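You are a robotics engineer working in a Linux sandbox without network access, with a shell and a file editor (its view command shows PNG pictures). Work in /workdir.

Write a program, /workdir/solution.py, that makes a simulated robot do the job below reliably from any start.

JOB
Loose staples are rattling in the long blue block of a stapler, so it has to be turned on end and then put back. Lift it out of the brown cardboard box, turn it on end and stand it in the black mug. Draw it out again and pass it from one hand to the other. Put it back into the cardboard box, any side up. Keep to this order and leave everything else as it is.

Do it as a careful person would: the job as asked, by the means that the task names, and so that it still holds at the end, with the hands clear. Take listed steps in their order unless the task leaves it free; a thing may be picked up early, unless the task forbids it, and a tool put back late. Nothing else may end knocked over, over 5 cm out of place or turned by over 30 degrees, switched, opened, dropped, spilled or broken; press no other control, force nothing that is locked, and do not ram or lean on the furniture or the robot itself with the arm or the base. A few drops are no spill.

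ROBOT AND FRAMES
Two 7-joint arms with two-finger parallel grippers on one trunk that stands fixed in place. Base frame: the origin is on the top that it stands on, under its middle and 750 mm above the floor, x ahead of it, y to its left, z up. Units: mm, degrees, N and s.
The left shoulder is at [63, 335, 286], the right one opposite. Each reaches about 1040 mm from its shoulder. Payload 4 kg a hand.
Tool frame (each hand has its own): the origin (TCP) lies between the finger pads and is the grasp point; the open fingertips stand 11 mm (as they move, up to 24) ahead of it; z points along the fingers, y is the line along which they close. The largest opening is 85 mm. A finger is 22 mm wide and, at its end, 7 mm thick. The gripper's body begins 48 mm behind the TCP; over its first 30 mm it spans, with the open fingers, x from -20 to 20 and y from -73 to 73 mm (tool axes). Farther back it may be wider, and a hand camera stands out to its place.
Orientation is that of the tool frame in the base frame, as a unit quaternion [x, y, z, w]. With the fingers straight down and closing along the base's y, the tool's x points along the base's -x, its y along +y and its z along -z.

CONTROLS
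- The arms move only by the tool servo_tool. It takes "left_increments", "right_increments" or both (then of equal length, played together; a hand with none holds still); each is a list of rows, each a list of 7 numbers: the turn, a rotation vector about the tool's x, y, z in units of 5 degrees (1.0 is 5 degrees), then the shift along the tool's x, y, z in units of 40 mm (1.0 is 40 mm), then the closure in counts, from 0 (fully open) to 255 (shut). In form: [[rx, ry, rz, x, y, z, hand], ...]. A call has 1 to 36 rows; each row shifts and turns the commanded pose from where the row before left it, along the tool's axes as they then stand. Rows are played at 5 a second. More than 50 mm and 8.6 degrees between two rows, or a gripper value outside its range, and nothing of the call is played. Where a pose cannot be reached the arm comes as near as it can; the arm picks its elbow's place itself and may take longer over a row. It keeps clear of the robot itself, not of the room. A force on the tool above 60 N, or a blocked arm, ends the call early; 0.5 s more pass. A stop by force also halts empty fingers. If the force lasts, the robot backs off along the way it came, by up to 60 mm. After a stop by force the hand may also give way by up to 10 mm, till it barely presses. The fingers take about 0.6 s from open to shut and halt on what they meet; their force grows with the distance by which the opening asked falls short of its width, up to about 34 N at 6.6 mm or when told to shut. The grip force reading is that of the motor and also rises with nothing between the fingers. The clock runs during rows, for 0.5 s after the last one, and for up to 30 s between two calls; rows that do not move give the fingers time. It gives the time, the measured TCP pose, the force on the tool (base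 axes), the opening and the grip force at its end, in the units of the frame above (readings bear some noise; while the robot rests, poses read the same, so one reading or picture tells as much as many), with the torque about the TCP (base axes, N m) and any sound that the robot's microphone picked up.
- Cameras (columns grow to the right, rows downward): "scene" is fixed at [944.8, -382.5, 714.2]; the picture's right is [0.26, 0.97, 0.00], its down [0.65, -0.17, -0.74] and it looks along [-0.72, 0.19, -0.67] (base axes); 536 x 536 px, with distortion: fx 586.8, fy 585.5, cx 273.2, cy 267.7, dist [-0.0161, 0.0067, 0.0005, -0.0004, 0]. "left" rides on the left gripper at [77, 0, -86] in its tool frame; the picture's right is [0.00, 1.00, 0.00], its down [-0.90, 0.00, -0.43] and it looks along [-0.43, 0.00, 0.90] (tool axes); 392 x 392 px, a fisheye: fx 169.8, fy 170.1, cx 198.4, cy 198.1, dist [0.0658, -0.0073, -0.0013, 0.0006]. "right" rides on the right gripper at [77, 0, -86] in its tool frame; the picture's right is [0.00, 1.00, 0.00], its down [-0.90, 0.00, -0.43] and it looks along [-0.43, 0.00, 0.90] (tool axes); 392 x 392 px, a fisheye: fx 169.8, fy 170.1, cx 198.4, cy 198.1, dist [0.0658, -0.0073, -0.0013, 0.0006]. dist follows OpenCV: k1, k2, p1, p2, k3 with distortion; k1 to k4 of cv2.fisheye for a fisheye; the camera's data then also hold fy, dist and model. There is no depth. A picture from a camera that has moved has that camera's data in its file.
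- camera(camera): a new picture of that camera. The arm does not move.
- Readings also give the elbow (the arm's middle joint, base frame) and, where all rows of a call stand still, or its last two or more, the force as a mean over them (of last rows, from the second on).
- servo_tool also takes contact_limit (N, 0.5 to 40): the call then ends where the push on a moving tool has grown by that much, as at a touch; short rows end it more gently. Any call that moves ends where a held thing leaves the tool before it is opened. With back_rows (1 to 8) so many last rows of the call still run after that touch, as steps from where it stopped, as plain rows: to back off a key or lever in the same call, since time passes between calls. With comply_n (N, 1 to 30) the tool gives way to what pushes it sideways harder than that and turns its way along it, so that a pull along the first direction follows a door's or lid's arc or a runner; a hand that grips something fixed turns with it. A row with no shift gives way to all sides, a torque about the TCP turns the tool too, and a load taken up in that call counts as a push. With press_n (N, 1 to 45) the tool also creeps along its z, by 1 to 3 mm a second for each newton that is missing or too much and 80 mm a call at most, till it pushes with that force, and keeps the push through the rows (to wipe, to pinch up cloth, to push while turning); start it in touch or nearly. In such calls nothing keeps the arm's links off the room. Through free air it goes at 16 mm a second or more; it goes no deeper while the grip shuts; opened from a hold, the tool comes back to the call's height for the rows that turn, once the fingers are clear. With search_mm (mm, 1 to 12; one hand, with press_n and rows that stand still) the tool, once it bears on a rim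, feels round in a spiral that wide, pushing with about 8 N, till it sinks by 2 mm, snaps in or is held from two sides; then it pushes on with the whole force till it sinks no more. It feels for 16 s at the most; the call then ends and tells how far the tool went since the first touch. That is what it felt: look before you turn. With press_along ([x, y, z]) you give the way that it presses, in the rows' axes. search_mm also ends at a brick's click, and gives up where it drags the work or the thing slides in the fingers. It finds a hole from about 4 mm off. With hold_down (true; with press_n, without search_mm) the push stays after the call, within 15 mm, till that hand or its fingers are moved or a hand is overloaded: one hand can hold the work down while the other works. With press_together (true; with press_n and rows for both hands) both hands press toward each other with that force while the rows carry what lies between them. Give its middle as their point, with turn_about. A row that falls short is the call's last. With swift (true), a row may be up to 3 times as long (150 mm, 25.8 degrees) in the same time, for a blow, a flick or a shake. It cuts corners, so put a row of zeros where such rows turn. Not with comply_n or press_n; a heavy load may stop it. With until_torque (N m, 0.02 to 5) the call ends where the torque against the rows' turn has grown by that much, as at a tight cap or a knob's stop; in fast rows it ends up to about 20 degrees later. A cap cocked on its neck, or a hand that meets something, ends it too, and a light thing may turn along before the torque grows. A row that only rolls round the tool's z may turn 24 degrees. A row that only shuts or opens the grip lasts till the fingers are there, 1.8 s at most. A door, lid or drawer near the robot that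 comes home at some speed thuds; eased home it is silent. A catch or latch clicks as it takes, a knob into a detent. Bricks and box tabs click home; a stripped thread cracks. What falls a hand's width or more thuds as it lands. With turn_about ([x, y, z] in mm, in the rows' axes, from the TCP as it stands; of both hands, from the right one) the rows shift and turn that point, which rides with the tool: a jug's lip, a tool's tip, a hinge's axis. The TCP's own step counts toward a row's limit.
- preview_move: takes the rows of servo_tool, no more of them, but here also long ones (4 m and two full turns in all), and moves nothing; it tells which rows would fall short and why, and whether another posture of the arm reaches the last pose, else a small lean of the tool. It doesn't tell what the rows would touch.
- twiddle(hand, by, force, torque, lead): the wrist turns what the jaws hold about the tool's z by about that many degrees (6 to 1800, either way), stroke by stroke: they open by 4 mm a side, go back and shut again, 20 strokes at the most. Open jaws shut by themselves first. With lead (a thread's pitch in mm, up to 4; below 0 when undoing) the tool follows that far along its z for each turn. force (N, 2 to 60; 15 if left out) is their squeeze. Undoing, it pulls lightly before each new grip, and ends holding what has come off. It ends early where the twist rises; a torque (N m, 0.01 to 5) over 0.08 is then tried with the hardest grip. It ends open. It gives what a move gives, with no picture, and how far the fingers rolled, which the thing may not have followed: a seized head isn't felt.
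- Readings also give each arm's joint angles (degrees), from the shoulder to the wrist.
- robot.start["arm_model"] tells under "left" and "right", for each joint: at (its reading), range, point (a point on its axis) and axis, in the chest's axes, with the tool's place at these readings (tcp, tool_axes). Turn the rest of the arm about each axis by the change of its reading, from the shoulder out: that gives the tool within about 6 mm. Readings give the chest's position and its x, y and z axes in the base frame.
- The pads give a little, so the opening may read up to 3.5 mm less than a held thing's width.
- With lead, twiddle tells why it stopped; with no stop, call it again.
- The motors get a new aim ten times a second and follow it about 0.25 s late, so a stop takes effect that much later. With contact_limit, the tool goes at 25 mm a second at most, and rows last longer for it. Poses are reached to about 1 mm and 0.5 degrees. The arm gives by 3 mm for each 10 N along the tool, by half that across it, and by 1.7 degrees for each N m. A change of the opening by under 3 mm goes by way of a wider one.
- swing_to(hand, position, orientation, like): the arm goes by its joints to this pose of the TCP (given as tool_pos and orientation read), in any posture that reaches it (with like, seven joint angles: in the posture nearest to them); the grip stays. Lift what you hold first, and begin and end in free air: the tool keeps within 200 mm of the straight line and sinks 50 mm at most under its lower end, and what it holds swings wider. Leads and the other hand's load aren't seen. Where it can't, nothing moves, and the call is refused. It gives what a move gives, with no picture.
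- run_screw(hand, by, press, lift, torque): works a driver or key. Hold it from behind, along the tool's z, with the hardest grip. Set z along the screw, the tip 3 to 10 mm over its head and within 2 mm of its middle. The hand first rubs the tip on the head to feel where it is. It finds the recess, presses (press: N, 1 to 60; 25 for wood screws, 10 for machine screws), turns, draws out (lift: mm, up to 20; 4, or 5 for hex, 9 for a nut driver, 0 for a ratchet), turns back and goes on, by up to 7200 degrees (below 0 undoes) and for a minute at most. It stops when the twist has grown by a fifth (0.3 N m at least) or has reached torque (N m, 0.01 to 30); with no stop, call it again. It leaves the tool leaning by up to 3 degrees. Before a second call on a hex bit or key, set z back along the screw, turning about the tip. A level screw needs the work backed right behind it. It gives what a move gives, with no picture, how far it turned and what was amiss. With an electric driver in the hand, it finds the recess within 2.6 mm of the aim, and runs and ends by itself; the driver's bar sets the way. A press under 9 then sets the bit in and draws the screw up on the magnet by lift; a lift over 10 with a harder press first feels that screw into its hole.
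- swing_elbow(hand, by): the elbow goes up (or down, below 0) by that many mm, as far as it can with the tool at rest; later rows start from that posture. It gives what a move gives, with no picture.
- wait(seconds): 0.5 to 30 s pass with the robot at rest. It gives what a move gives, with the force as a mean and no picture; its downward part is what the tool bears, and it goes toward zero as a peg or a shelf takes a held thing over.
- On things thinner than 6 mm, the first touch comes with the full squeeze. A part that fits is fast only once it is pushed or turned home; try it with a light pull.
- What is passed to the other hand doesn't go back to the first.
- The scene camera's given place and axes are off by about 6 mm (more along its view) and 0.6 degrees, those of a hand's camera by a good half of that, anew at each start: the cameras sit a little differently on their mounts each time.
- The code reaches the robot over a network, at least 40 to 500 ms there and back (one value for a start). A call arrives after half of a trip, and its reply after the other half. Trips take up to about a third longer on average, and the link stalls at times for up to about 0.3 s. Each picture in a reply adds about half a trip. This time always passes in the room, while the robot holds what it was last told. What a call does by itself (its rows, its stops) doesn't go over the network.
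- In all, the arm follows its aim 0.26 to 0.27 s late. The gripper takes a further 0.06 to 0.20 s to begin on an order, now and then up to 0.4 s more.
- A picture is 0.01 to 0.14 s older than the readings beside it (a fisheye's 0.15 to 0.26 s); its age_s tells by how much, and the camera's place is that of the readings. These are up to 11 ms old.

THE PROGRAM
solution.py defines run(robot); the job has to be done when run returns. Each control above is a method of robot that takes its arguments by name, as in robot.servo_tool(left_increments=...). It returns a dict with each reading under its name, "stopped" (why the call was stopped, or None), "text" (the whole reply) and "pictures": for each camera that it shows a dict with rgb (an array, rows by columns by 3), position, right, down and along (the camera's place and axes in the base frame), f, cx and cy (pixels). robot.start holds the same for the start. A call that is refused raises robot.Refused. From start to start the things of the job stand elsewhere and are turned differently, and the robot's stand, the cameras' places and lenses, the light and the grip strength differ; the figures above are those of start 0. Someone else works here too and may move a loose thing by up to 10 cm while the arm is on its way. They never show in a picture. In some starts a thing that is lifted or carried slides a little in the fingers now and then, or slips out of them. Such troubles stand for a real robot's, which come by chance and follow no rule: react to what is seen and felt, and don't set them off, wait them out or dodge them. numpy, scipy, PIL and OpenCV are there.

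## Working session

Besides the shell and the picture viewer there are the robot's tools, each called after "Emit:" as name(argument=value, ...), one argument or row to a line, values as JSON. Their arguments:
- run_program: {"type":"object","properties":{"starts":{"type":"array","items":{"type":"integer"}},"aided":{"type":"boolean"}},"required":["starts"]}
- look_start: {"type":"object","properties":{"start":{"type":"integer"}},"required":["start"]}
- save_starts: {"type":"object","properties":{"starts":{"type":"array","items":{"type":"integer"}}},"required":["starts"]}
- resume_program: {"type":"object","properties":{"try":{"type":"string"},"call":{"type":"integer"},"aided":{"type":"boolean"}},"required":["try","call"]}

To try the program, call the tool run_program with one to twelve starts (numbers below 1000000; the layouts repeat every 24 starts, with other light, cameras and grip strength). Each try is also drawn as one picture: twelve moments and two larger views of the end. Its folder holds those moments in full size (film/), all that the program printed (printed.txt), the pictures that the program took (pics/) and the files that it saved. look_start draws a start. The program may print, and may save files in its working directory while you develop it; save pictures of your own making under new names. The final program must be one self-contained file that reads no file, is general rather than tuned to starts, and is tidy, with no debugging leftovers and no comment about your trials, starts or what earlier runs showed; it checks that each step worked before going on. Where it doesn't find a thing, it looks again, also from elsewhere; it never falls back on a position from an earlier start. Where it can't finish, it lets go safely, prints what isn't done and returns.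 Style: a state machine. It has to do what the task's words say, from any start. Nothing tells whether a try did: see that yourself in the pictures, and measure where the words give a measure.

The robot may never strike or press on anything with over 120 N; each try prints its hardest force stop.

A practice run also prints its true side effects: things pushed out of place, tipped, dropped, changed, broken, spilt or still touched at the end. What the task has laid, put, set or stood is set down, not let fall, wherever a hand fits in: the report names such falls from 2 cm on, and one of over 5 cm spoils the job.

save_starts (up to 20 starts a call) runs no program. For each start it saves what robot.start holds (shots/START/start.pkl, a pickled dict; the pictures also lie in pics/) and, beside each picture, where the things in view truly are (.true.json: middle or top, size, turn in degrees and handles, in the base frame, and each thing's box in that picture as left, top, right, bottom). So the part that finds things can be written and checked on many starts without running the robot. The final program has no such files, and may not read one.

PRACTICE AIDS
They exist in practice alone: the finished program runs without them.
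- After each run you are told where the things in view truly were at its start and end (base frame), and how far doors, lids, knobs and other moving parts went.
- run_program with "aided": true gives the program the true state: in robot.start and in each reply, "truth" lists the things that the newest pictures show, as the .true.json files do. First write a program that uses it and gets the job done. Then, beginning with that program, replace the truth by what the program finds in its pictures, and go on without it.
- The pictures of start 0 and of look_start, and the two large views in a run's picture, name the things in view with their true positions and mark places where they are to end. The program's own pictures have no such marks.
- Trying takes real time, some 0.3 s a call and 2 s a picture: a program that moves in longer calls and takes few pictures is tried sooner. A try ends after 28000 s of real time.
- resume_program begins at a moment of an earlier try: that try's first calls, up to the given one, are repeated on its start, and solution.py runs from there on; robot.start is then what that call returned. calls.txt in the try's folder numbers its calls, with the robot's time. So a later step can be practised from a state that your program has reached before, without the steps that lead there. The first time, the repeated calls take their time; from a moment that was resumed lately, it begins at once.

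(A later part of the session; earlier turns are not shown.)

```bash
cd /workdir && wc -l src/*.py && cat src/a_head.py src/b_geom.py src/b_shapes.py
```

```text
   19 src/a_head.py
   75 src/b_geom.py
  117 src/b_shapes.py
   57 src/c_arm.py
  175 src/d_hand.py
  104 src/e_view.py
  143 src/f_fit.py
  539 src/g_job.py
 1229 total
"""Stand the stapler on end in the mug, pass it to the other hand, put it back in its box.

Units are mm, degrees and N; places are in the base frame unless a name says otherwise.
The stapler's own frame has its origin under the middle of its base, x toward the hinge
and z toward the blue cover.
"""
import collections
import contextlib
import enum
import itertools
import math
import typing

import cv2
import numpy as np
from scipy.spatial.transform import Rotation

X, Y, Z = np.eye(3)


# ------------------------------------------------------------------ geometry

def unit(v):
    v = np.asarray(v, float)
    return v / np.maximum(np.linalg.norm(v, axis=-1, keepdims=True), 1e-9)


def turn(axis, degrees):
    return Rotation.from_rotvec(np.radians(degrees) * np.asarray(axis, float)).as_matrix()


def turn_vector(matrix):
    return np.degrees(Rotation.from_matrix(matrix).as_rotvec())


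def angle_between(a, b):
    return math.degrees(math.acos(np.clip(unit(a) @ unit(b), -1, 1)))


def turn_onto(a, b):
    """The least turn that takes direction a to direction b."""
    return turn(unit(np.cross(a, b)), angle_between(a, b))


def wrap(degrees):
    return (degrees + 180) % 360 - 180


class Pose:
    def __init__(self, p=(0, 0, 0), R=np.eye(3)):
        self.p, self.R = np.array(p, float), np.array(R, float)

    def __matmul__(self, other):
        return Pose(self(other.p), self.R @ other.R)

    def __call__(self, points):
        return np.asarray(points, float) @ self.R.T + self.p

    @property
    def inverse(self):
        return Pose(-self.R.T @ self.p, self.R.T)

    def shifted(self, by):
        return Pose(self.p + by, self.R)

    def nudged(self, step):
        """Shifted by step[:3] and turned by step[3:], both along its own axes."""
        return self @ Pose(step[:3], turn(step[3:], 1))

    def offset_to(self, other):
        """The step for nudged() that leads to the other pose."""
        between = self.inverse @ other
        return np.r_[between.p, turn_vector(between.R)]

    def gap(self, other):
        step = self.offset_to(other)
        return np.linalg.norm(step[:3]), np.linalg.norm(step[3:])


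DOWN = np.diag([-1.0, 1.0, -1.0])


def glide(start, goal, winding=0):
    """Poses along a straight line; the tool's lean and its heading change evenly."""
    leans = [turn_vector(turn_onto(-Z, pose.R[:, 2])) for pose in (start, goal)]
    level = [turn(lean, -1) @ pose.R @ DOWN for lean, pose in zip(leans, (start, goal))]
    heading = [math.degrees(math.atan2(m[1, 0], m[0, 0])) for m in level]
    swing = wrap(heading[1] - heading[0]) + 360 * winding
    angle = abs(swing) + np.linalg.norm(leans[1] - leans[0])
    count = max(1, math.ceil(max(np.linalg.norm(goal.p - start.p) / 35, angle / 7.5)))
    t = np.arange(1, count + 1)[:, None] / count
    axes = turn(leans[0] + t * (leans[1] - leans[0]), 1) @ turn(Z * (heading[0] + t * swing), 1) @ DOWN
    return [Pose(p, R) for p, R in zip(start.p + t * (goal.p - start.p), axes)]



# ------------------------------------------------------------------ the things and their shapes

def cuboid(xs, ys, zs):
    return np.array([(x, y, z) for x in xs for y in ys for z in zs], float)


def circle(radius, height, count=36):
    return turn(Z * np.linspace(0, 360, count, endpoint=False)[:, None], 1) @ X * radius + Z * height


COVER_STATIONS = np.array([  # along the stapler, half width, lower edge, crown
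    (-67.5, 7.4, 43.8, 56.7), (-65.8, 11.0, 46.1, 57.4), (-62.6, 14.8, 47.3, 57.9),
    (-54.9, 16.4, 47.6, 58.5), (-39.5, 17.4, 46.8, 59.4), (-18.5, 17.7, 45.2, 58.9),
    (2.5, 17.4, 43.7, 56.9), (23.5, 17.4, 41.5, 52.8), (44.5, 17.2, 37.9, 47.4),
    (59.9, 16.7, 34.8, 43.7), (67.6, 16.2, 33.0, 41.8), (70.8, 12.9, 31.7, 40.6),
    (72.5, 7.8, 30.4, 39.0)])


def cover_corners():
    section = [(1, 0), (1, 0.51), (0.9, 0.81), (0.54, 0.97)]
    return np.array([(x, side * half * across, low + (crown - low) * up)
                     for x, half, low, crown in COVER_STATIONS for across, up in section for side in (1, -1)])


class Shape(typing.NamedTuple):
    corners: np.ndarray
    colour: str


BOX_HALF, BOX_HEIGHT, BOX_FLOOR, BOX_WALL = np.array([95.0, 62.5]), 50.0, 4.0, 3.0
MUG_RADIUS, MUG_HEIGHT, MUG_FLOOR = 39.0, 95.0, 7.0
STAPLER_HALF_LENGTH, STAPLER_HALF_WIDTH = 75.0, 19.0
CLUTTER_HEIGHT = 80.0
CRUISE_LOADED, CRUISE_EMPTY = 120.0, 175.0

BOX = Shape(cuboid((-BOX_HALF[0], BOX_HALF[0]), (-BOX_HALF[1], BOX_HALF[1]), (0, BOX_HEIGHT)), "brown")
RIM = Shape(circle(38.5, MUG_HEIGHT), "light")
COVER = Shape(cover_corners(), "blue")
BASE = Shape(np.vstack([cuboid((-75, 75), (-11, 11), (0, 8)), cuboid((-68, 68), (-19, 19), (0, 8))]), "dark")
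STAPLER_MIDDLE = np.array([4.0, 0.0, 26.0])
COVER_AXIS = Pose([2.5, 0, 48], turn(Y, 7))
STAPLER = np.vstack([COVER.corners, BASE.corners])


def hand_blocks(opening):
    """The hand as blocks (ranges along the tool's x, y, z): fingers, palm, wrist, then the camera's."""
    inner = opening / 2
    fingers = [(xs, sorted(side * np.array(ys)), zs) for side in (1, -1) for xs, ys, zs in (
        ((-11, 11), (inner, inner + 9), (-18, 24)),
        ((-14, 14), (inner, inner + 26), (-45, -15)),
        ((-20, 20), (inner, min(73, inner + 42)), (-95, -42)))]
    return np.array(fingers + [
        ((-25, 25), (-40, 40), (-95, -72)),
        ((-42, 42), (-42, 42), (-330, -95)),
        ((-60, -38), (-22, 22), (-127, -82)),
        ((38, 76), (-45, 45), (-185, -128)),
        ((40, 98), (-14, 14), (-125, -84))], float)


PALM_BLOCK, WRIST_BLOCK = 6, 7


def block_points(blocks, count=2):
    return np.vstack([cuboid(*np.linspace(*block.T, count).T) for block in blocks])


def block_distance(blocks, points):
    beyond = np.maximum(blocks[:, :, 0] - points[:, None], points[:, None] - blocks[:, :, 1])
    return np.linalg.norm(np.maximum(beyond, 0), axis=2).min()


def box_walls():
    (length, width), heights = BOX_HALF - BOX_WALL / 2, np.linspace(0, BOX_HEIGHT, 6)
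    return np.vstack([cuboid(np.linspace(-length, length, 39), (-width, width), heights),
                      cuboid((-length, length), np.linspace(-width, width, 26), heights)])


BOX_WALLS = box_walls()
MUG_WALL = np.vstack([circle(MUG_RADIUS, height) for height in np.linspace(0, MUG_HEIGHT, 8)])


class Grip(typing.NamedTuple):
    """A way to hold the stapler: the tool in its frame, the opening before, the width felt."""
    tool: Pose
    opening: float
    widths: tuple


def cover_grip(along, lean, facing, opening=58):
    """On the two sides of the cover. The camera faces, and the fingers lean to, hinge (1) or nose (-1)."""
    height = np.interp(along, COVER_STATIONS[:, 0], COVER_STATIONS[:, 2]) + 2
    axes = turn(Z, 90 - 90 * facing) @ turn(Y, -lean) @ turn(X, 180)
    return Grip(Pose([along, 0, height], axes), opening, (30, 37.2))


def end_grips(leans):
    """Near the nose, then near the hinge; the deeper and the wider open, the sooner."""
    return [cover_grip(-facing * out, lean, facing, opening)
            for opening in (58, 46) for facing in (1, -1) for outs in ((36, 39, 42), (47,))
            for lean in leans for out in outs]


def hinge_grip(along, lean, side, out, opening):
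    """On top and base at the hinge, where a squeeze does not work it, for a stapler on its side."""
    axes = turn(X, -90 * side) @ turn(Y, lean) @ DOWN
    return Grip(Pose([along, out * side, 22], axes), opening, (36, 49))


TURNING_GRIPS = end_grips((22, 12, 40, 0, 55, -15, 75))
GIVING_GRIPS = end_grips((55, 40, 75, 25, 10, -10))
MIDDLE_GRIPS = [cover_grip(STAPLER_MIDDLE[0] + facing * out, lean, facing, opening)
                for opening in (58, 46) for out, lean in ((6, 0), (12, -10), (22, -20), (28, -35), (32, -50))
                for facing in (1, -1)]
HINGE_GRIPS = [hinge_grip(along, lean, side, out, opening) for out, opening in ((8, 62), (14, 56), (22, 53))
               for along, lean in ((66, 30), (64, 15), (63, 0), (62, -20), (60, -40)) for side in (1, -1)]
```

```bash
cd /workdir && cat src/e_view.py src/f_fit.py
```

```text
# ------------------------------------------------------------------ seeing

class View:
    """One picture with its camera, and the colour maps that tell the things apart."""

    def __init__(self, picture, mount=Pose(), gains=(1, 1, 1), blinds=()):
        u, _, v = np.linalg.svd(np.transpose([picture["right"], picture["down"], picture["along"]]))
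        self.given = Pose(picture["position"], u @ v)
        self.pose = self.given @ mount
        self.focal = np.array([picture["f"], picture.get("fy", picture["f"])])
        self.centre = np.array([picture["cx"], picture["cy"]])
        self.lens = np.r_[picture.get("dist", []), np.zeros(5)]
        self.fisheye = picture.get("model") == "fisheye"
        self.rgb = cv2.GaussianBlur(picture["rgb"].astype(np.float32), (0, 0), 0.6) * np.float32(gains)
        red, green, blue = cv2.split(self.rgb)
        self.maps = {
            "blue": np.clip(np.minimum(blue - green, 0.75 * (blue - red)) / (blue + 12) / 0.25, -0.2, 1),
            "brown": np.clip(np.minimum(red - green, 1.2 * (green - blue)) / (red + 12) / 0.2, -0.2, 1),
            "light": np.log(np.minimum(green, blue) + 12),
            "dark": -np.log(self.rgb.max(axis=2) + 12),
        }
        self.open = np.zeros(red.shape, np.uint8)
        self.open[5:-5, 5:-5] = 1
        if self.fisheye:
            rows, columns = np.indices(red.shape)
            self.open[np.hypot(columns - self.centre[0], rows - self.centre[1]) > 0.51 * len(red)] = 0
        for part in blinds:
            cv2.fillConvexPoly(self.open, cv2.convexHull(np.int32(self.project(part))), 0)

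    def project(self, points, camera=None):
        camera = camera or self.pose
        x, y, z = np.moveaxis((np.asarray(points) - camera.p) @ camera.R, -1, 0)
        k = self.lens
        if self.fisheye:
            r = np.hypot(x, y) + 1e-9
            t = np.arctan2(r, z)
            scale = t * (1 + k[0] * t ** 2 + k[1] * t ** 4 + k[2] * t ** 6 + k[3] * t ** 8) / r
            x, y = x * scale, y * scale
        else:
            depth = np.maximum(z, 0.5 * np.hypot(x, y) + 1e-6)
            x, y = x / depth, y / depth
            r2 = x * x + y * y
            scale = 1 + k[0] * r2 + k[1] * r2 ** 2 + k[4] * r2 ** 3
            x, y = (x * scale + 2 * k[2] * x * y + k[3] * (r2 + 2 * x * x),
                    y * scale + 2 * k[3] * x * y + k[2] * (r2 + 2 * y * y))
        return np.stack([x, y], -1) * self.focal + self.centre

    def shows(self, pixels):
        columns, rows = np.moveaxis(np.clip(pixels, 0, len(self.open) - 1).astype(int), -1, 0)
        return self.open[rows, columns] > 0

    @staticmethod
    def sample(image, pixels):
        return cv2.remap(image, np.float32(pixels), None, cv2.INTER_LINEAR, borderMode=cv2.BORDER_REPLICATE)

    def neutral_gains(self):
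        """The gains for red, green and blue that make the table grey."""
        pixels = self.project(cuboid(np.arange(200, 700, 7), np.arange(-400, 400, 7), [0]))
        colours = self.sample(self.rgb, pixels[None])[0][self.shows(pixels)]
        tint = np.median(np.vstack([colours, np.full(3, 100)]), axis=0)
        return np.clip(tint.mean() / tint, 0.8, 1.25)

    def edges(self, colour, pixels, normals, reach):
        """How far out along each normal the colour ends (pixels), and how plain that edge is."""
        offsets = np.arange(-2 * reach - 6, 2 * reach + 7) / 2
        lines = pixels[:, None] + offsets[:, None] * normals[:, None]
        value, rgb = self.sample(self.maps[colour], lines), self.sample(self.rgb, lines)
        drop = np.maximum(value[:, 1:-11], value[:, 4:-8]) - (value[:, 10:-2] + value[:, 12:]) / 2
        change = np.linalg.norm(rgb[:, 4:-8] - rgb[:, 8:-4], axis=2)
        change /= change.max(axis=1, keepdims=True) + 8
        score = np.clip(drop, 0, 0.8) * (0.3 + change) * (1 - 0.4 * (offsets[6:-6] / reach) ** 2)
        rows, best = np.arange(len(score)), np.clip(score.argmax(1), 1, score.shape[1] - 2)
        before, at, after = (score[rows, best + i] for i in (-1, 0, 1))
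        fine = np.clip(0.5 * (after - before) / np.maximum(2 * at - before - after, 1e-6), -1, 1)
        return offsets[6:-6][best] + fine / 2, np.clip(drop[rows, best] / 0.4 - 0.3, 0, 1)


def silhouette(corners, eye, spacing=4.0):
    """Points along the outline of a convex solid as seen from eye, and the outline's direction."""
    rays = unit(corners - eye)
    flat = rays @ turn_onto(Z, rays.mean(0))
    flat = flat[:, :2] / np.maximum(flat[:, 2:], 0.05)
    loop = corners[cv2.convexHull(np.float32(flat), returnPoints=False)[:, 0]]
    loop = np.vstack([loop, loop[:1]])
    seen = np.r_[0, np.cumsum(np.linalg.norm(np.diff(unit(loop - eye), axis=0), axis=1))]
    stride = spacing / np.linalg.norm(corners.mean(0) - eye)
    at = np.arange(0.5 * stride, seen[-1], stride)
    side = np.searchsorted(seen, at) - 1
    points = np.transpose([np.interp(at, seen, axis) for axis in loop.T])
    return points, unit(loop[side + 1] - loop[side])


class Camera:
    """A camera, with what has been learnt of its seat on the mount and of its colour cast."""

    def __init__(self, link, name):
        self.link, self.name, self.mount, self.gains = link, name, Pose(), None

    def view(self, blinds=()):
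        picture = self.link.call("camera", camera=self.name)["pictures"][self.name]
        if self.gains is None:
            self.gains = View(picture, blinds=blinds).neutral_gains()
        return View(picture, self.mount, self.gains, blinds)


class Guess(typing.NamedTuple):
    """Where a shape may be, and by how much it may be shifted and turned (along frame, else its own axes)."""
    shape: Shape
    pose: Pose
    doubt: tuple
    frame: Pose = None

    def varied(self, amounts):
        frame = self.frame or self.pose
        return frame.nudged(amounts * self.doubt) @ frame.inverse @ self.pose


def in_sight(points, eye, vessels):
    """Which points no wall hides. A vessel is its height and a test for points over its floor."""
    clear = np.ones(len(points), bool)
    for height, is_over in vessels:
        climb = np.clip((height + 4 - points[:, 2:]) / np.maximum(eye[2] - points[:, 2:], 1), 0, 1)
        inside = is_over(points + np.linspace(0, 1, 4)[:, None, None] * climb * (eye - points))
        clear &= inside.all(0) | ~inside.any(0)
    return clear


def trace(view, camera, shape, pose, reach, vessels):
    """The visible outline: its points, their pixels and normals, the offsets and weights of edges."""
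    points, along = silhouette(pose(shape.corners), camera.p)
    pixels = view.project(points, camera)
    normals = unit(view.project(points + 0.1 * along, camera) - pixels)[:, ::-1] * [1, -1]
    offsets, weights = view.edges(shape.colour, pixels, normals, reach)
    seen = view.shows(pixels) & in_sight(points, camera.p, vessels)
    return points[seen], pixels[seen], normals[seen], offsets[seen], weights[seen]


def support(views, shape, pose, vessels=()):
    """The share of the outline that the pictures bear out."""
    offsets, weights = np.hstack([trace(view, view.pose, shape, pose, 4, vessels)[3:] for view in views])
    borne = np.minimum(2 * weights, 1) / (1 + (offsets / 1.6) ** 4)
    return float(borne.sum() / max(len(borne), 15 * len(views)))


def blue_explained(view, stapler):
    """The share of the blue patches under the cover's outline that lies within it."""
    outline = view.project(silhouette(stapler(COVER.corners), view.pose.p)[0])
    within = cv2.dilate(cv2.fillPoly(np.zeros_like(view.open), [np.int32(outline.round())], 1), None) > 0
    patches = cv2.connectedComponents(view.open * (view.maps["blue"] > 0.6))[1]
    touched = np.isin(patches, np.setdiff1d(patches[within], 0))
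    return ((touched & within).sum() + 10) / (touched.sum() + 20)


def fit(views, guess, vessels=(), mount_doubt=np.zeros(6), reaches=(14, 9, 6, 4, 3)):
    """Lay the outlines onto the pictures' edges; gives the pose, and the camera's shift on its mount."""
    amounts = np.zeros(12)

    def unpack(amounts):
        return guess.varied(amounts[:6]), Pose().nudged(amounts[6:] * mount_doubt)

    def misses(amounts):
        pose, shift = unpack(amounts)
        return np.concatenate([((view.project(pose(own), view.pose @ shift) - edge) * normals).sum(1)
                               for view, own, edge, normals, _ in matches])

    free = np.nonzero(np.r_[guess.doubt, mount_doubt])[0]
    for reach in reaches:
        (pose, shift), matches = unpack(amounts), []
        for view in views:
            points, pixels, normals, offsets, weights = trace(
                view, view.pose @ shift, guess.shape, pose, reach, vessels)
            matches.append((view, pose.inverse(points), pixels + normals * offsets[:, None], normals, weights))
        weights = np.concatenate([match[-1] for match in matches])
        miss = misses(amounts)
        slopes = np.transpose([misses(amounts + 0.01 * step) - miss for step in np.eye(len(amounts))[free]])
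        slopes, change = slopes / 0.01, np.zeros(len(free))
        for _ in range(6):
            trust = weights / (1 + ((miss + slopes @ change) / (0.3 * reach)) ** 2) ** 2 / (0.5 * reach) ** 2
            change = -np.linalg.solve(slopes.T @ (slopes * trust[:, None]) + np.eye(len(free)),
                                      slopes.T @ (trust * miss) + amounts[free])
        amounts[free] += change
    return unpack(amounts)


def likely_places(view, shape, height, count):
    """Where the picture, laid out at that height, has the most edges along the shape's outline."""
    cell, border = 3.0, 45
    ground = np.stack(np.meshgrid(np.arange(100, 920, cell), np.arange(-700, 700, cell), [height]), -1)[:, :, 0]
    pixels = view.project(ground)
    seen = view.shows(pixels) & (unit(view.pose.p - ground)[..., 2] > 0.45)
    colour = view.sample(view.maps[shape.colour], pixels)
    inside = np.pad(np.where(seen, cv2.dilate(colour, np.ones((3, 3))), -9), border, constant_values=-9)
    outside = np.pad(np.where(seen, cv2.blur(colour, (3, 3)), 9), border, constant_values=9)
    points, along = silhouette(shape.corners * [1, 1, 0], Z * 2000, 2.0)
    points, along = (part[np.linspace(0, len(part) - 1, 32).astype(int)] for part in (points, along))
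    outward = np.cross(along, Z) * np.sign(np.cross(along, Z)[0] @ points[0])

    def shifted(layer, by):
        column, row = np.round(by[:2] / cell).astype(int) + border
        return layer[row:row + seen.shape[0], column:column + seen.shape[1]]

    best, headings = np.zeros(seen.shape, np.float32), np.zeros(seen.shape)
    for heading in [0] if shape is RIM else range(0, 180, 6):
        R = turn(Z, heading)
        score = sum(np.clip(shifted(inside, R @ (p - 3 * n)) - shifted(outside, R @ (p + 7 * n)), 0.1, 0.5)
                    for p, n in zip(points, outward)) / len(points)
        headings[score > best] = heading
        best = np.maximum(best, score)
    best = cv2.GaussianBlur(best, (0, 0), 0.7)
    rows, columns = np.nonzero((best == cv2.dilate(best, np.ones((15, 15)))) & (best > 0.2))
    order = np.argsort(-best[rows, columns])[:count]
    return [Pose(ground[r, c] * [1, 1, 0], turn(Z, headings[r, c])) for r, c in zip(rows[order], columns[order])]


def blue_bars(views, point, count):
    """Poses (x along them) of the bars of the cover's length, near a point, that look bluest in all pictures."""
    cell, spread = 6.0, 36
    corner = point * [1, 1, 0] - np.array([spread, spread, 0]) * cell
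    cells = np.moveaxis(np.indices((2 * spread, 2 * spread, 30)), 0, -1)
    votes = 0
    for view in views:
        pixels = view.project(corner + cell * cells).reshape(2 * spread, -1, 2)
        blue = view.sample(cv2.blur(view.maps["blue"], (5, 5)), pixels)
        votes += np.where(view.shows(pixels), np.maximum(blue, 0), 0.4).reshape(cells.shape[:3])
    votes = np.pad((votes / len(views)) ** 2, 12)
    middles = np.transpose(np.unravel_index(np.argsort(-votes, axis=None)[:2500], votes.shape))
    axes = np.array([turn(Z, 137.5 * i) @ turn(Y, -math.degrees(math.asin(i / 300))) for i in range(300)])
    steps = np.round(np.linspace(-63, 63, 11)[:, None, None] / cell * axes[:, :, 0]).astype(int)
    scores = np.mean([votes[tuple((middles[:, None] + step).T)] for step in steps], axis=0)
    bars = []
    while len(bars) < count and scores.max() > 0.2:
        axis, middle = np.unravel_index(scores.argmax(), scores.shape)
        bars.append(Pose(corner + cell * (middles[middle] - 12), axes[axis]))
        scores[:, np.linalg.norm(middles - middles[middle], axis=1) < 70 / cell] = 0
    return bars


def blackness(view, mug):
    """How plainly (0 to 1) a black wall shows under a light opening at this place."""
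    facing = turn_onto(X, (view.pose.p - mug.p) * [1, 1, 0])
    arc = circle(MUG_RADIUS, 0)[np.arange(-5, 6)] @ facing.T
    wall = view.project(mug.p + np.vstack([arc + Z * height for height in (25, 45, 65)]))
    mouth = view.project(mug(np.vstack([circle(radius, MUG_HEIGHT, 12) for radius in (15, 28)])))
    inside, outside = (np.median(view.sample(-view.maps["dark"], pixels[None])) for pixels in (mouth, wall))
    black = np.clip((math.log(85) - outside) / 0.3, 0, 1)
    return float(np.clip((inside - outside - 0.2) / 0.4, 0, 1) * black * (view.shows(wall).mean() > 0.3))
```

```bash
cd /workdir && cat src/c_arm.py src/d_hand.py
```

```text
# ------------------------------------------------------------------ the robot

class Arm:
    """The arm as a ball shoulder, an elbow and a ball wrist; tells how well a path suits it."""

    SWIVELS = np.arange(-40.0, 41.0, 10.0)

    def __init__(self, model, chest):
        points = np.array(model["point"] + [model["tcp"]], float)
        axes = np.array(model["axis"], float)
        for i, reading in enumerate(model["at"]):
            undo = turn(axes[i], -reading)
            points[i + 1:] = (points[i + 1:] - points[i]) @ undo.T + points[i]
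            axes[i + 1:] = axes[i + 1:] @ undo.T
        self.signs = np.sign(axes.sum(axis=1))
        self.low, self.high = np.array(model["range"], float).T
        self.shoulder = chest([points[0, 0], points[0, 1], points[1, 2]])
        self.upper, self.fore, self.hand = np.diff(points[[1, 3, 5, 7], 2])

    def joints(self, path, now):
        """Joint angles [swivel, pose, joint] along a path, carried on from the angles now."""
        tool = np.array([pose.R for pose in path])
        reach = np.array([pose.p for pose in path]) - self.hand * tool[:, :, 2] - self.shoulder
        length = np.linalg.norm(reach, axis=1, keepdims=True)
        along = reach / length
        side = unit(np.cross(Z, along))
        lift = np.arccos(np.clip((self.upper ** 2 + length ** 2 - self.fore ** 2)
                                 / (2 * self.upper * length), -1, 1))
        swivel = np.radians(self.SWIVELS)[:, None, None]
        out = np.cos(swivel) * np.cross(along, side) + np.sin(swivel) * side
        upper = np.cos(lift) * along + np.sin(lift) * out
        fore = unit(reach - self.upper * upper)
        hinge = np.cross(out, along)
        wrist = np.stack([np.cross(hinge, fore), hinge, fore], -2) @ (tool * [-1, -1, 1])
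        angles = np.zeros(upper.shape[:2] + (7,))
        angles[..., 0] = np.arctan2(upper[..., 1], upper[..., 0])
        angles[..., 1] = np.arccos(upper[..., 2])
        angles[..., 2] = np.arctan2(hinge[..., 2], -np.cross(hinge, upper)[..., 2])
        angles[..., 3] = np.arccos(np.clip((upper * fore).sum(-1), -1, 1))
        angles[..., 4] = np.arctan2(wrist[..., 1, 2], wrist[..., 0, 2])
        angles[..., 5] = np.arccos(np.clip(wrist[..., 2, 2], -1, 1))
        angles[..., 6] = np.arctan2(wrist[..., 2, 1], -wrist[..., 2, 0])
        angles = np.degrees(angles) * self.signs
        if now[5] < 0:
            angles = angles * [1, 1, 1, 1, 1, -1, 1] + [0, 0, 0, 0, 180, 0, 180]
        first = np.broadcast_to(now, (len(angles), 1, 7))
        return np.unwrap(np.concatenate([first, angles], 1), axis=1, period=360)[:, 1:]

    def ease(self, path, now):
        """The least room (degrees) that the joints keep on a path, and their angles at its end."""
        angles = self.joints(path, now)
        room = np.minimum(angles - self.low, self.high - angles)[..., [1, 3, 4, 5, 6]].min(-1)
        room = np.minimum(room, np.abs(angles[..., [1, 5]]).min(-1) + 10)
        room -= 0.4 * np.abs(self.SWIVELS)[:, None]
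        best = room.argmax(0)
        return room.max(0).min(), angles[best[-1], -1]


class Trouble(Exception):
    """A step did not work out; the job decides how to go on."""


class OutOfReach(Trouble):
    """No pose that would serve suits the arm."""


class Link:
    """The robot, with its newest readings."""

    def __init__(self, robot):
        self.robot, self.readings = robot, dict(robot.start)

    def call(self, control, **arguments):
        try:
            reply = getattr(self.robot, control)(**arguments)
        except self.robot.Refused as refusal:
            raise Trouble(f"{control} was refused: {refusal}") from None
        self.readings.update(reply)
        return reply


def choose(options, rate, good, least, what):
    """The first option that rates as good, else the best, if that will do."""
    best, best_rating = None, least
    for option in options:
        rating = rate(option)
        if rating >= good:
            return option
        if rating > best_rating:
            best, best_rating = option, rating
    if best is None:
        raise OutOfReach(f"there is no way to {what}")
    return best


class Hand:
    """One arm with its gripper and camera. load: the stapler's pose in the tool frame, if held."""

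    FULL_OPENING, SHUT = 85.0, 255

    def __init__(self, link, side):
        self.link, self.side = link, side
        start = link.robot.start
        chest = Pose(start["chest position"], np.transpose(start["chest axes"]))
        self.arm = Arm(start["arm_model"][side], chest)
        self.camera = Camera(link, side)
        self.closure, self.load = 0, None
        self.home = self.above(self.arm.shoulder * [1, 1.1, 0] + X * 440, 320)

    def read(self, name):
        return np.array(self.link.readings[f"{self.side}_{name}"], float)

    @property
    def pose(self):
        return Pose(self.read("tool_pos"), Rotation.from_quat(self.read("orientation")).as_matrix())

    def above(self, point, height, twist=0):
        """Fingers down over a point, the wrist twisted by so much from the middle of its range."""
        out = point - self.arm.shoulder
        heading = math.degrees(math.atan2(out[1], out[0])) + 180 + twist
        return Pose([point[0], point[1], height], turn(Z, heading) @ DOWN)

    def lowest(self, pose):
        points = block_points(hand_blocks(self.FULL_OPENING))
        if self.load is not None:
            points = np.vstack([points, self.load(STAPLER)])
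        return pose(points)[:, 2].min()

    def view(self, past_load=False):
        """A picture from this hand; past_load leaves out what the held stapler hides."""
        parts = [cuboid(*block) for block in hand_blocks(self.read("opening"))[:WRIST_BLOCK]]
        if past_load and self.load is not None:
            parts.append(self.load(STAPLER * [1, 1.15, 1]))
        return self.camera.view([self.pose(part) for part in parts])

    def route(self, *goals):
        """The path through the goals that suits the joints best, and the room it leaves them."""
        pose, angles, least, whole = self.pose, self.read("joint angles"), np.inf, []
        for goal in goals:
            paths = [glide(pose, goal, winding) for winding in (0, 1, -1)]
            rated = [(*self.arm.ease(path, angles), path) for path in paths]
            room, angles, path = max(rated, key=lambda r: min(r[0], 25) - 0.2 * len(r[2]))
            pose, least, whole = goal, min(least, room), whole + path
        return least, whole

    def ease(self, *goals):
        """The room that the joints keep on the way through the goals, clear over the table."""
        return self.route(*self.overpass(goals[0]), *goals)[0]

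    def headroom(self, pose):
        """How far (mm) hand and load would be over the height at which they clear all on the table."""
        return self.lowest(pose) - (CRUISE_EMPTY if self.load is None else CRUISE_LOADED)

    def overpass(self, goal):
        """Two poses over start and goal, between which hand and load clear all on the table."""
        ends = [pose.shifted(Z * max(0, -self.headroom(pose))) for pose in (self.pose, goal)]
        dip = max(0, -min(self.headroom(pose) for pose in glide(*ends)[::2]))
        return [pose.shifted(Z * dip) for pose in ends]

    def play(self, rows, **guards):
        """Play rows; returns why the robot stopped them early, or None."""
        stopped = self.link.call("servo_tool", **{f"{self.side}_increments": rows}, **guards)["stopped"]
        self.check_load("left the tool" in (stopped or ""))
        return stopped

    def check_load(self, lost=False):
        if self.load is not None and (lost or self.read("opening") < 15):
            self.load = None
            raise Trouble(f"the stapler slipped out of the {self.side} hand")

    def follow(self, path, **guards):
        for first in range(0, len(path), 36):
            part = [self.pose] + path[first:first + 36]
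            steps = np.array([a.offset_to(b) for a, b in zip(part, part[1:])])
            rows = np.c_[steps[:, 3:] / 5, steps[:, :3] / 40, np.full(len(steps), self.closure)]
            stopped = self.play(rows.tolist(), **guards)
            if stopped:
                return stopped
        return None

    def move(self, *goals):
        """Go through free air by way of these poses."""
        for _ in range(3):
            stopped = self.follow(self.route(*goals)[1] + [goals[-1]])
            if stopped:
                raise Trouble(stopped)
            distance, angle = self.pose.gap(goals[-1])
            if distance < 3 and angle < 2:
                return
            goals = goals[-1:]
        raise Trouble(f"the {self.side} hand does not reach {goals[-1].p.round()}")

    def travel(self, goal):
        self.move(*self.overpass(goal), goal)

    def feel(self, goal, limit):
        """Go slowly to a pose, or until a touch; tells how far short of it the hand stopped."""
        start = self.pose
        count = max(1, math.ceil(start.gap(goal)[0] / 4))
        step = start.offset_to(goal)
        self.follow([start.nudged(step * (i + 1) / count) for i in range(count)], contact_limit=limit)
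        return self.pose.gap(goal)[0]

    def unfold(self):
        """From free air, go home in the posture with the elbow up and every joint mid-range."""
        angles = wrap(self.arm.joints([self.home], np.zeros(7))[len(Arm.SWIVELS) // 2, 0])
        self.link.call("swing_to", hand=self.side, position=self.home.p.tolist(), like=angles.tolist(),
                       orientation=Rotation.from_matrix(self.home.R).as_quat().tolist())

    def park(self):
        if self.pose.gap(self.home)[0] > 10:
            self.travel(self.home)

    def open(self, width=FULL_OPENING):
        self.load = None
        closure = round(3.0 * (self.FULL_OPENING - width))
        if closure != self.closure:
            self.closure = closure
            self.play([[0] * 6 + [closure]] * 4)

    @property
    def release_width(self):
        return min(float(self.read("opening")) + 23, self.FULL_OPENING)

    def let_go(self):
        self.open(self.release_width)

    def shut(self):
        self.closure = self.SHUT
        self.play([[0] * 6 + [self.closure]] * 5)
        return float(self.read("opening"))
```

```bash
cd /workdir && sed -n 1,330p src/g_job.py
```

```text
# ------------------------------------------------------------------ finding things

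ON_TABLE, FROM_AFAR = (15, 15, 0, 0, 0, 8), (15, 15, 5, 0, 0, 8)
LYING_FLAT, PROPPED_UP = (10, 10, 1, 1, 1, 6), (6, 6, 1, 4, 4, 8)
MOUNT_DOUBT = np.array([3, 3, 5, 0.5, 0.5, 0.5])
LOOKOUTS = [(460, -170), (460, 170), (420, -420), (420, 420), (640, -250), (640, 250)]
OVERHEAD = [(twist, 0) for twist in (0, 45, -45, 90, -90)]
ASIDE = [(twist, aside) for twist, _ in OVERHEAD for aside in (110, -110)]


def upended(mug, heading, end, tip, middle):
    """The stapler upright over the mug's axis, its hinge (end 1) or nose (end -1) down at height tip."""
    axes = turn(Z, heading) @ turn(Y, 90 * end)
    return Pose(mug.p * [1, 1, 0] + Z * (tip + STAPLER_HALF_LENGTH), axes) @ Pose(-Z * middle)


def lying(box, heading, roll):
    """The stapler in the middle of the box, on its base (roll 0) or on a side (roll 90, -90)."""
    height = BOX_FLOOR + (STAPLER_HALF_WIDTH if roll else 28)
    return box @ Pose(Z * height, turn(Z, heading) @ turn(X, roll)) @ Pose(-Z * 28)


class Scene:
    """Where the box, the mug and the stapler are, and how to find them."""

    def __init__(self, link):
        self.hands = [Hand(link, "right"), Hand(link, "left")]
        self.camera = Camera(link, "scene")
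        self.box = self.mug = self.stapler = None
        self.vessels = [(BOX_HEIGHT, self.over_box), (MUG_HEIGHT, self.over_mug)]

    def holder(self):
        return next((hand for hand in self.hands if hand.load is not None), None)

    def nearest(self, point):
        return min(self.hands, key=lambda hand: np.linalg.norm(point - hand.arm.shoulder))

    def make_way(self, hand):
        for other in self.hands:
            if other is not hand:
                other.park()

    def over_box(self, points):
        return (np.abs(self.box.inverse(points)[..., :2]) < BOX_HALF).all(axis=-1)

    def over_mug(self, points):
        return np.linalg.norm((points - self.mug.p)[..., :2], axis=-1) < MUG_RADIUS

    def in_mug(self, stapler):
        return abs(stapler.R[2, 0]) > 0.85 and self.over_mug(stapler(STAPLER_MIDDLE))

    def over_floor(self, stapler):
        """How high the stapler is over the floor of the mug or the box, or over the table."""
        corners = stapler(STAPLER)
        return (corners[:, 2] - BOX_FLOOR * self.over_box(corners) - MUG_FLOOR * self.over_mug(corners)).min()

    def grounded(self, stapler):
        return stapler.shifted(-Z * self.over_floor(stapler))

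    def room(self, hand_poses, opening):
        """The least gap (mm) of a hand to table, box and mug; little where it dips among other things."""
        blocks = hand_blocks(opening)
        walls = np.vstack([self.box(BOX_WALLS), self.mug(MUG_WALL)])
        gaps = []
        for pose in hand_poses:
            lows = pose(block_points(blocks))[:, 2].reshape(len(blocks), -1).min(axis=1)
            over_clutter = lows - CLUTTER_HEIGHT + 10
            gaps += [block_distance(blocks, pose.inverse(walls)), lows.min() + 2,
                     over_clutter[WRIST_BLOCK], max(3, over_clutter[PALM_BLOCK:].min())]
        return min(gaps)

    def look(self, point, height, stances, hand=None):
        """A picture of a point from the first stance (twist of the wrist, step aside) that suits the arm."""
        hand = hand or self.holder() or self.nearest(point)
        self.make_way(hand)
        poses = [hand.above(point, height, twist) @ Pose(Y * aside)
                 for twist, aside in (stances if hand.load is None else ASIDE)]
        hand.travel(choose(poses, hand.ease, 18, 3, f"look at {np.round(point[:2])}"))
        return hand.view(past_load=True)

    def inspect(self, hand, point):
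        """Three close pictures of a place from different sides."""
        return [self.look(point, height, [(side * twist, -side * aside) for aside in (120, 60, 0)
                                          for twist in (60, 30, 0)], hand)
                for side, height in ((-1, 240), (0, 200), (1, 200))]

    def tour(self, last_seen):
        """Pictures from one place after another."""
        stops = [(np.r_[place, 0], OVERHEAD) for place in LOOKOUTS]
        for i, (point, stances) in enumerate([(last_seen.p, ASIDE)] + stops if last_seen else stops):
            with contextlib.suppress(OutOfReach):
                yield self.look(point, 300, stances)
            if i == 0:
                yield self.camera.view()

    def find(self, shape, name, last_seen):
        """Find the box or the mug: spot it from afar, then make sure from close by."""
        def likeness(view, guess):
            pose = fit([view], Guess(shape, guess, FROM_AFAR))[0]
            share = support([view], shape, pose) * (0.75 + 0.25 * blackness(view, pose) if shape is RIM else 1)
            return share, Pose(pose.p * [1, 1, 0], pose.R)

        top, refuted = shape.corners[:, 2].max(), []
        for view in self.tour(last_seen):
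            rated = [likeness(view, place) for place in likely_places(view, shape, top, 6)]
            for share, place in sorted(rated, key=lambda r: -r[0])[:2]:
                if share < 0.5 or any(place.gap(other)[0] < 20 for other in refuted):
                    continue
                with contextlib.suppress(OutOfReach):
                    share, pose = likeness(self.look(place.p, 250, ASIDE if shape is RIM else OVERHEAD), place)
                    if share > (0.78 if shape is RIM else 0.65):
                        return pose
                refuted.append(place)
        raise Trouble(f"the {name} is not to be seen")

    def find_box(self):
        self.box = self.find(BOX, "box", self.box)

    def find_mug(self):
        self.mug = self.find(RIM, "mug", self.mug)

    def track(self, view, shape, pose, name):
        """The box or the mug in a picture from close by, where it was or nearly so."""
        pose = fit([view], Guess(shape, pose, ON_TABLE))[0]
        if support([view], shape, pose) < 0.55:
            raise Trouble(f"the {name} is not where it was")
        return pose

    def calibrate(self, hand):
        """Learn how a hand's camera sits on its mount from three pictures of the box."""
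        hand.camera.mount = Pose()
        views = self.inspect(hand, self.box.p)
        box, mount = fit(views, Guess(BOX, self.box, ON_TABLE), mount_doubt=MOUNT_DOUBT)
        for view in views:
            view.pose = view.pose @ mount
        if min(support([view], BOX, box) for view in views) < 0.6:
            raise Trouble("the box is not where it was")
        self.box, hand.camera.mount = box, mount
        return views

    def match(self, views, guess):
        """Fit the cover to the pictures; gives how well (0 to 1) they agree, and the stapler's pose."""
        pose = fit(views, guess, self.vessels)[0]
        explained = np.mean([blue_explained(view, pose) for view in views])
        return support(views, COVER, pose, self.vessels) * explained, pose

    def resting_poses(self, views, bar):
        """Fits of the stapler to a blue bar, any way round and up; where nearly flat, also quite flat."""
        for heading, roll in itertools.product((0, 180), range(0, 360, 45)):
            frame = bar @ Pose(R=turn(Z, heading) @ turn(X, roll))
            share, pose = self.match(views, Guess(COVER, frame @ COVER_AXIS.inverse, (12, 8, 8, 20, 8, 8), frame))
            yield share - 0.05, pose
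            up = max((pose.R[:, 2], pose.R[:, 1], -pose.R[:, 1]), key=lambda axis: axis[2])
            if angle_between(up, Z) < 22:
                flat = self.grounded(Pose(bar.p, turn_onto(up, Z)) @ pose.shifted(-bar.p))
                yield self.match(views, Guess(COVER, flat, LYING_FLAT, Pose(bar.p)))

    def spot_stapler(self, views, point):
        """The stapler at rest near a point, whichever way up, if the pictures show it."""
        def rating(share, pose):
            afloat = max(0, abs(self.over_floor(pose)) - 3)
            return share + 0.4 * support(views, BASE, pose, self.vessels) - 0.01 * afloat

        for bar in blue_bars(views, point, 3):
            fits = [(share, pose) for share, pose in self.resting_poses(views, bar) if share > 0.5]
            if fits:
                return max(fits, key=lambda found: rating(*found))[1]
        return None

    def stapler_places(self):
        """Where to look for the stapler: where it was, in the box, in the mug, wherever blue shows."""
        if self.stapler:
            yield self.stapler.p
        yield self.box.p
        yield self.mug.p
        for view in self.tour(None):
            yield from (place.p for place in likely_places(view, COVER, BOX_HEIGHT, 1))

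    def find_stapler(self, hand):
        searched = []
        for point in self.stapler_places():
            if all(np.linalg.norm((point - other)[:2]) > 70 for other in searched):
                searched.append(point)
                with contextlib.suppress(OutOfReach):
                    found = self.spot_stapler(self.inspect(hand, point), point)
                    if found:
                        self.stapler = found
                        return
        raise Trouble("the stapler is not to be seen")

    def track_stapler(self, hand):
        """Make sure that the stapler rests where it did, or nearly so; tells how far off it was."""
        doubt = LYING_FLAT if abs(self.stapler.R[2, 0]) < 0.05 else PROPPED_UP
        share, found = self.match([hand.view()], Guess(COVER, self.stapler, doubt, Pose(self.stapler(STAPLER_MIDDLE))))
        if share < 0.6:
            raise Trouble("the stapler is not where it was")
        off, self.stapler = self.stapler.gap(found)[0], found
        return off

    def track_load(self, hand):
        """Measure how the stapler sits in the fingers, which it may have slid or pivoted in."""
        view, tool = hand.view(), hand.pose
        down = tool.R.T @ -Z * [1, 0, 1]

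        def rated(slide, pivot):
            pose = tool @ Pose(R=turn(Y, pivot)) @ hand.load.shifted(down * slide)
            share, pose = self.match([view], Guess(COVER, pose, (8, 1, 8, 1, 12, 1), tool))
            return share - 0.001 * (slide + abs(pivot)), pose

        share, found = rated(0, 0)
        if share < 0.9:
            share, found = max((rated(slide, pivot) for slide in (0, 12, 24, 36)
                                for pivot in (0, 15, -15, 35, -35, 60, -60)), key=lambda r: r[0])
        if share < 0.55:
            raise Trouble(f"the stapler is not to be seen in the {hand.side} hand")
        hand.load, self.stapler = tool.inverse @ found, found
        return view


# ------------------------------------------------------------------ the job

class State(enum.Enum):
    SURVEY = "find the things"
    PICK_UP = "take up the stapler"
    STAND_IN_MUG = "stand the stapler on end in the mug"
    PASS_OVER = "draw it out and pass it to the other hand"
    PUT_BACK = "put it back into the box"
    CHECK = "make sure that it lies in the box"
    RECOVER = "get clear and look again"
    DONE = "done"


class Job:
    MOST_VISITS = 7
    STANDOFF = 65.0
    GRIPS = {State.STAND_IN_MUG: TURNING_GRIPS, State.PASS_OVER: GIVING_GRIPS,
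             State.PUT_BACK: MIDDLE_GRIPS + TURNING_GRIPS}

    def __init__(self, robot):
        self.scene = Scene(Link(robot))
        self.giver = self.taker = None
        self.to_do = [State.STAND_IN_MUG, State.PASS_OVER, State.PUT_BACK]

    @property
    def worker(self):
        return self.giver if State.PASS_OVER in self.to_do else self.taker

    def run(self):
        steps = {State.SURVEY: self.survey, State.PICK_UP: self.pick_up,
                 State.STAND_IN_MUG: self.stand_in_mug, State.PASS_OVER: self.pass_over,
                 State.PUT_BACK: self.put_back, State.CHECK: self.check, State.RECOVER: self.recover}
        state, visits = State.SURVEY, collections.Counter()
        while state is not State.DONE:
            visits[state] += 1
            if visits[state] > self.MOST_VISITS:
                return self.give_up()
            try:
                state = steps[state]()
            except Trouble as trouble:
                print(f"Could not {state.value}: {trouble}.")
                state = State.RECOVER
        print("Done: the stapler stood in the mug, changed hands and is back in the box.")

    # The states

    def survey(self):
        scene = self.scene
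        for hand in scene.hands:
            hand.unfold()
        scene.find_box()
        for hand in reversed(scene.hands):
            views = scene.calibrate(hand)
        scene.find_mug()
        self.giver = scene.nearest(scene.mug.p)
        self.taker = next(hand for hand in scene.hands if hand is not self.giver)
        scene.stapler = scene.spot_stapler(views, scene.box.p)
        if not scene.stapler:
            scene.find_stapler(self.giver)
        return State.PICK_UP

    def pick_up(self):
        scene, hand = self.scene, self.worker

        def rate(grip):
            way = self.approach(scene.stapler @ grip.tool)
            room = scene.room(way, grip.opening)
            return min(room, hand.ease(way[0], way[-1]) / 4) if room > 0 else room

        scene.make_way(hand)
        grip = choose(self.GRIPS[self.to_do[0]] + HINGE_GRIPS, rate, 3, 0.5, "grip the stapler")
        hand.open(grip.opening)
        standoff = self.approach(scene.stapler @ grip.tool)[0]
        (hand.move if hand.pose.gap(standoff)[0] < 60 else hand.travel)(standoff)
        if scene.track_stapler(hand) > 5:
            hand.move(self.approach(scene.stapler @ grip.tool)[0])
            if scene.track_stapler(hand) > 5 or rate(grip) <= 0:
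                raise Trouble("the stapler has been moved")
        self.take_hold(hand, grip)
        return self.to_do[0] if self.lift(hand, grip) else State.PICK_UP

    def stand_in_mug(self):
        try:
            self.lower_into_mug(self.giver)
        except OutOfReach:
            self.lay_in_box(self.giver)
            raise
        self.scene.track_stapler(self.giver)
        if not self.scene.in_mug(self.scene.stapler):
            raise Trouble("the stapler does not stand in the mug")
        self.to_do.remove(State.STAND_IN_MUG)
        return State.PICK_UP

    def pass_over(self):
        scene, giver, taker = self.scene, self.giver, self.taker

        def rate(offer):
            giving, taking = offer @ giver.load.inverse, offer @ grip.tool
            return min(giver.ease(giving), taker.ease(taking @ Pose(-Z * 150), taking),
                       4 * scene.room([giving, taking], grip.opening))

        try:
            grip = choose(MIDDLE_GRIPS, self.gap_between_hands, 9, 4, "fit in both hands")
            offer = choose(self.offers(grip), rate, 18, 3, "meet the other hand")
        except OutOfReach:
            self.set_aside(giver)
            raise
        giver.travel(offer @ giver.load.inverse)
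        scene.track_load(giver)
```

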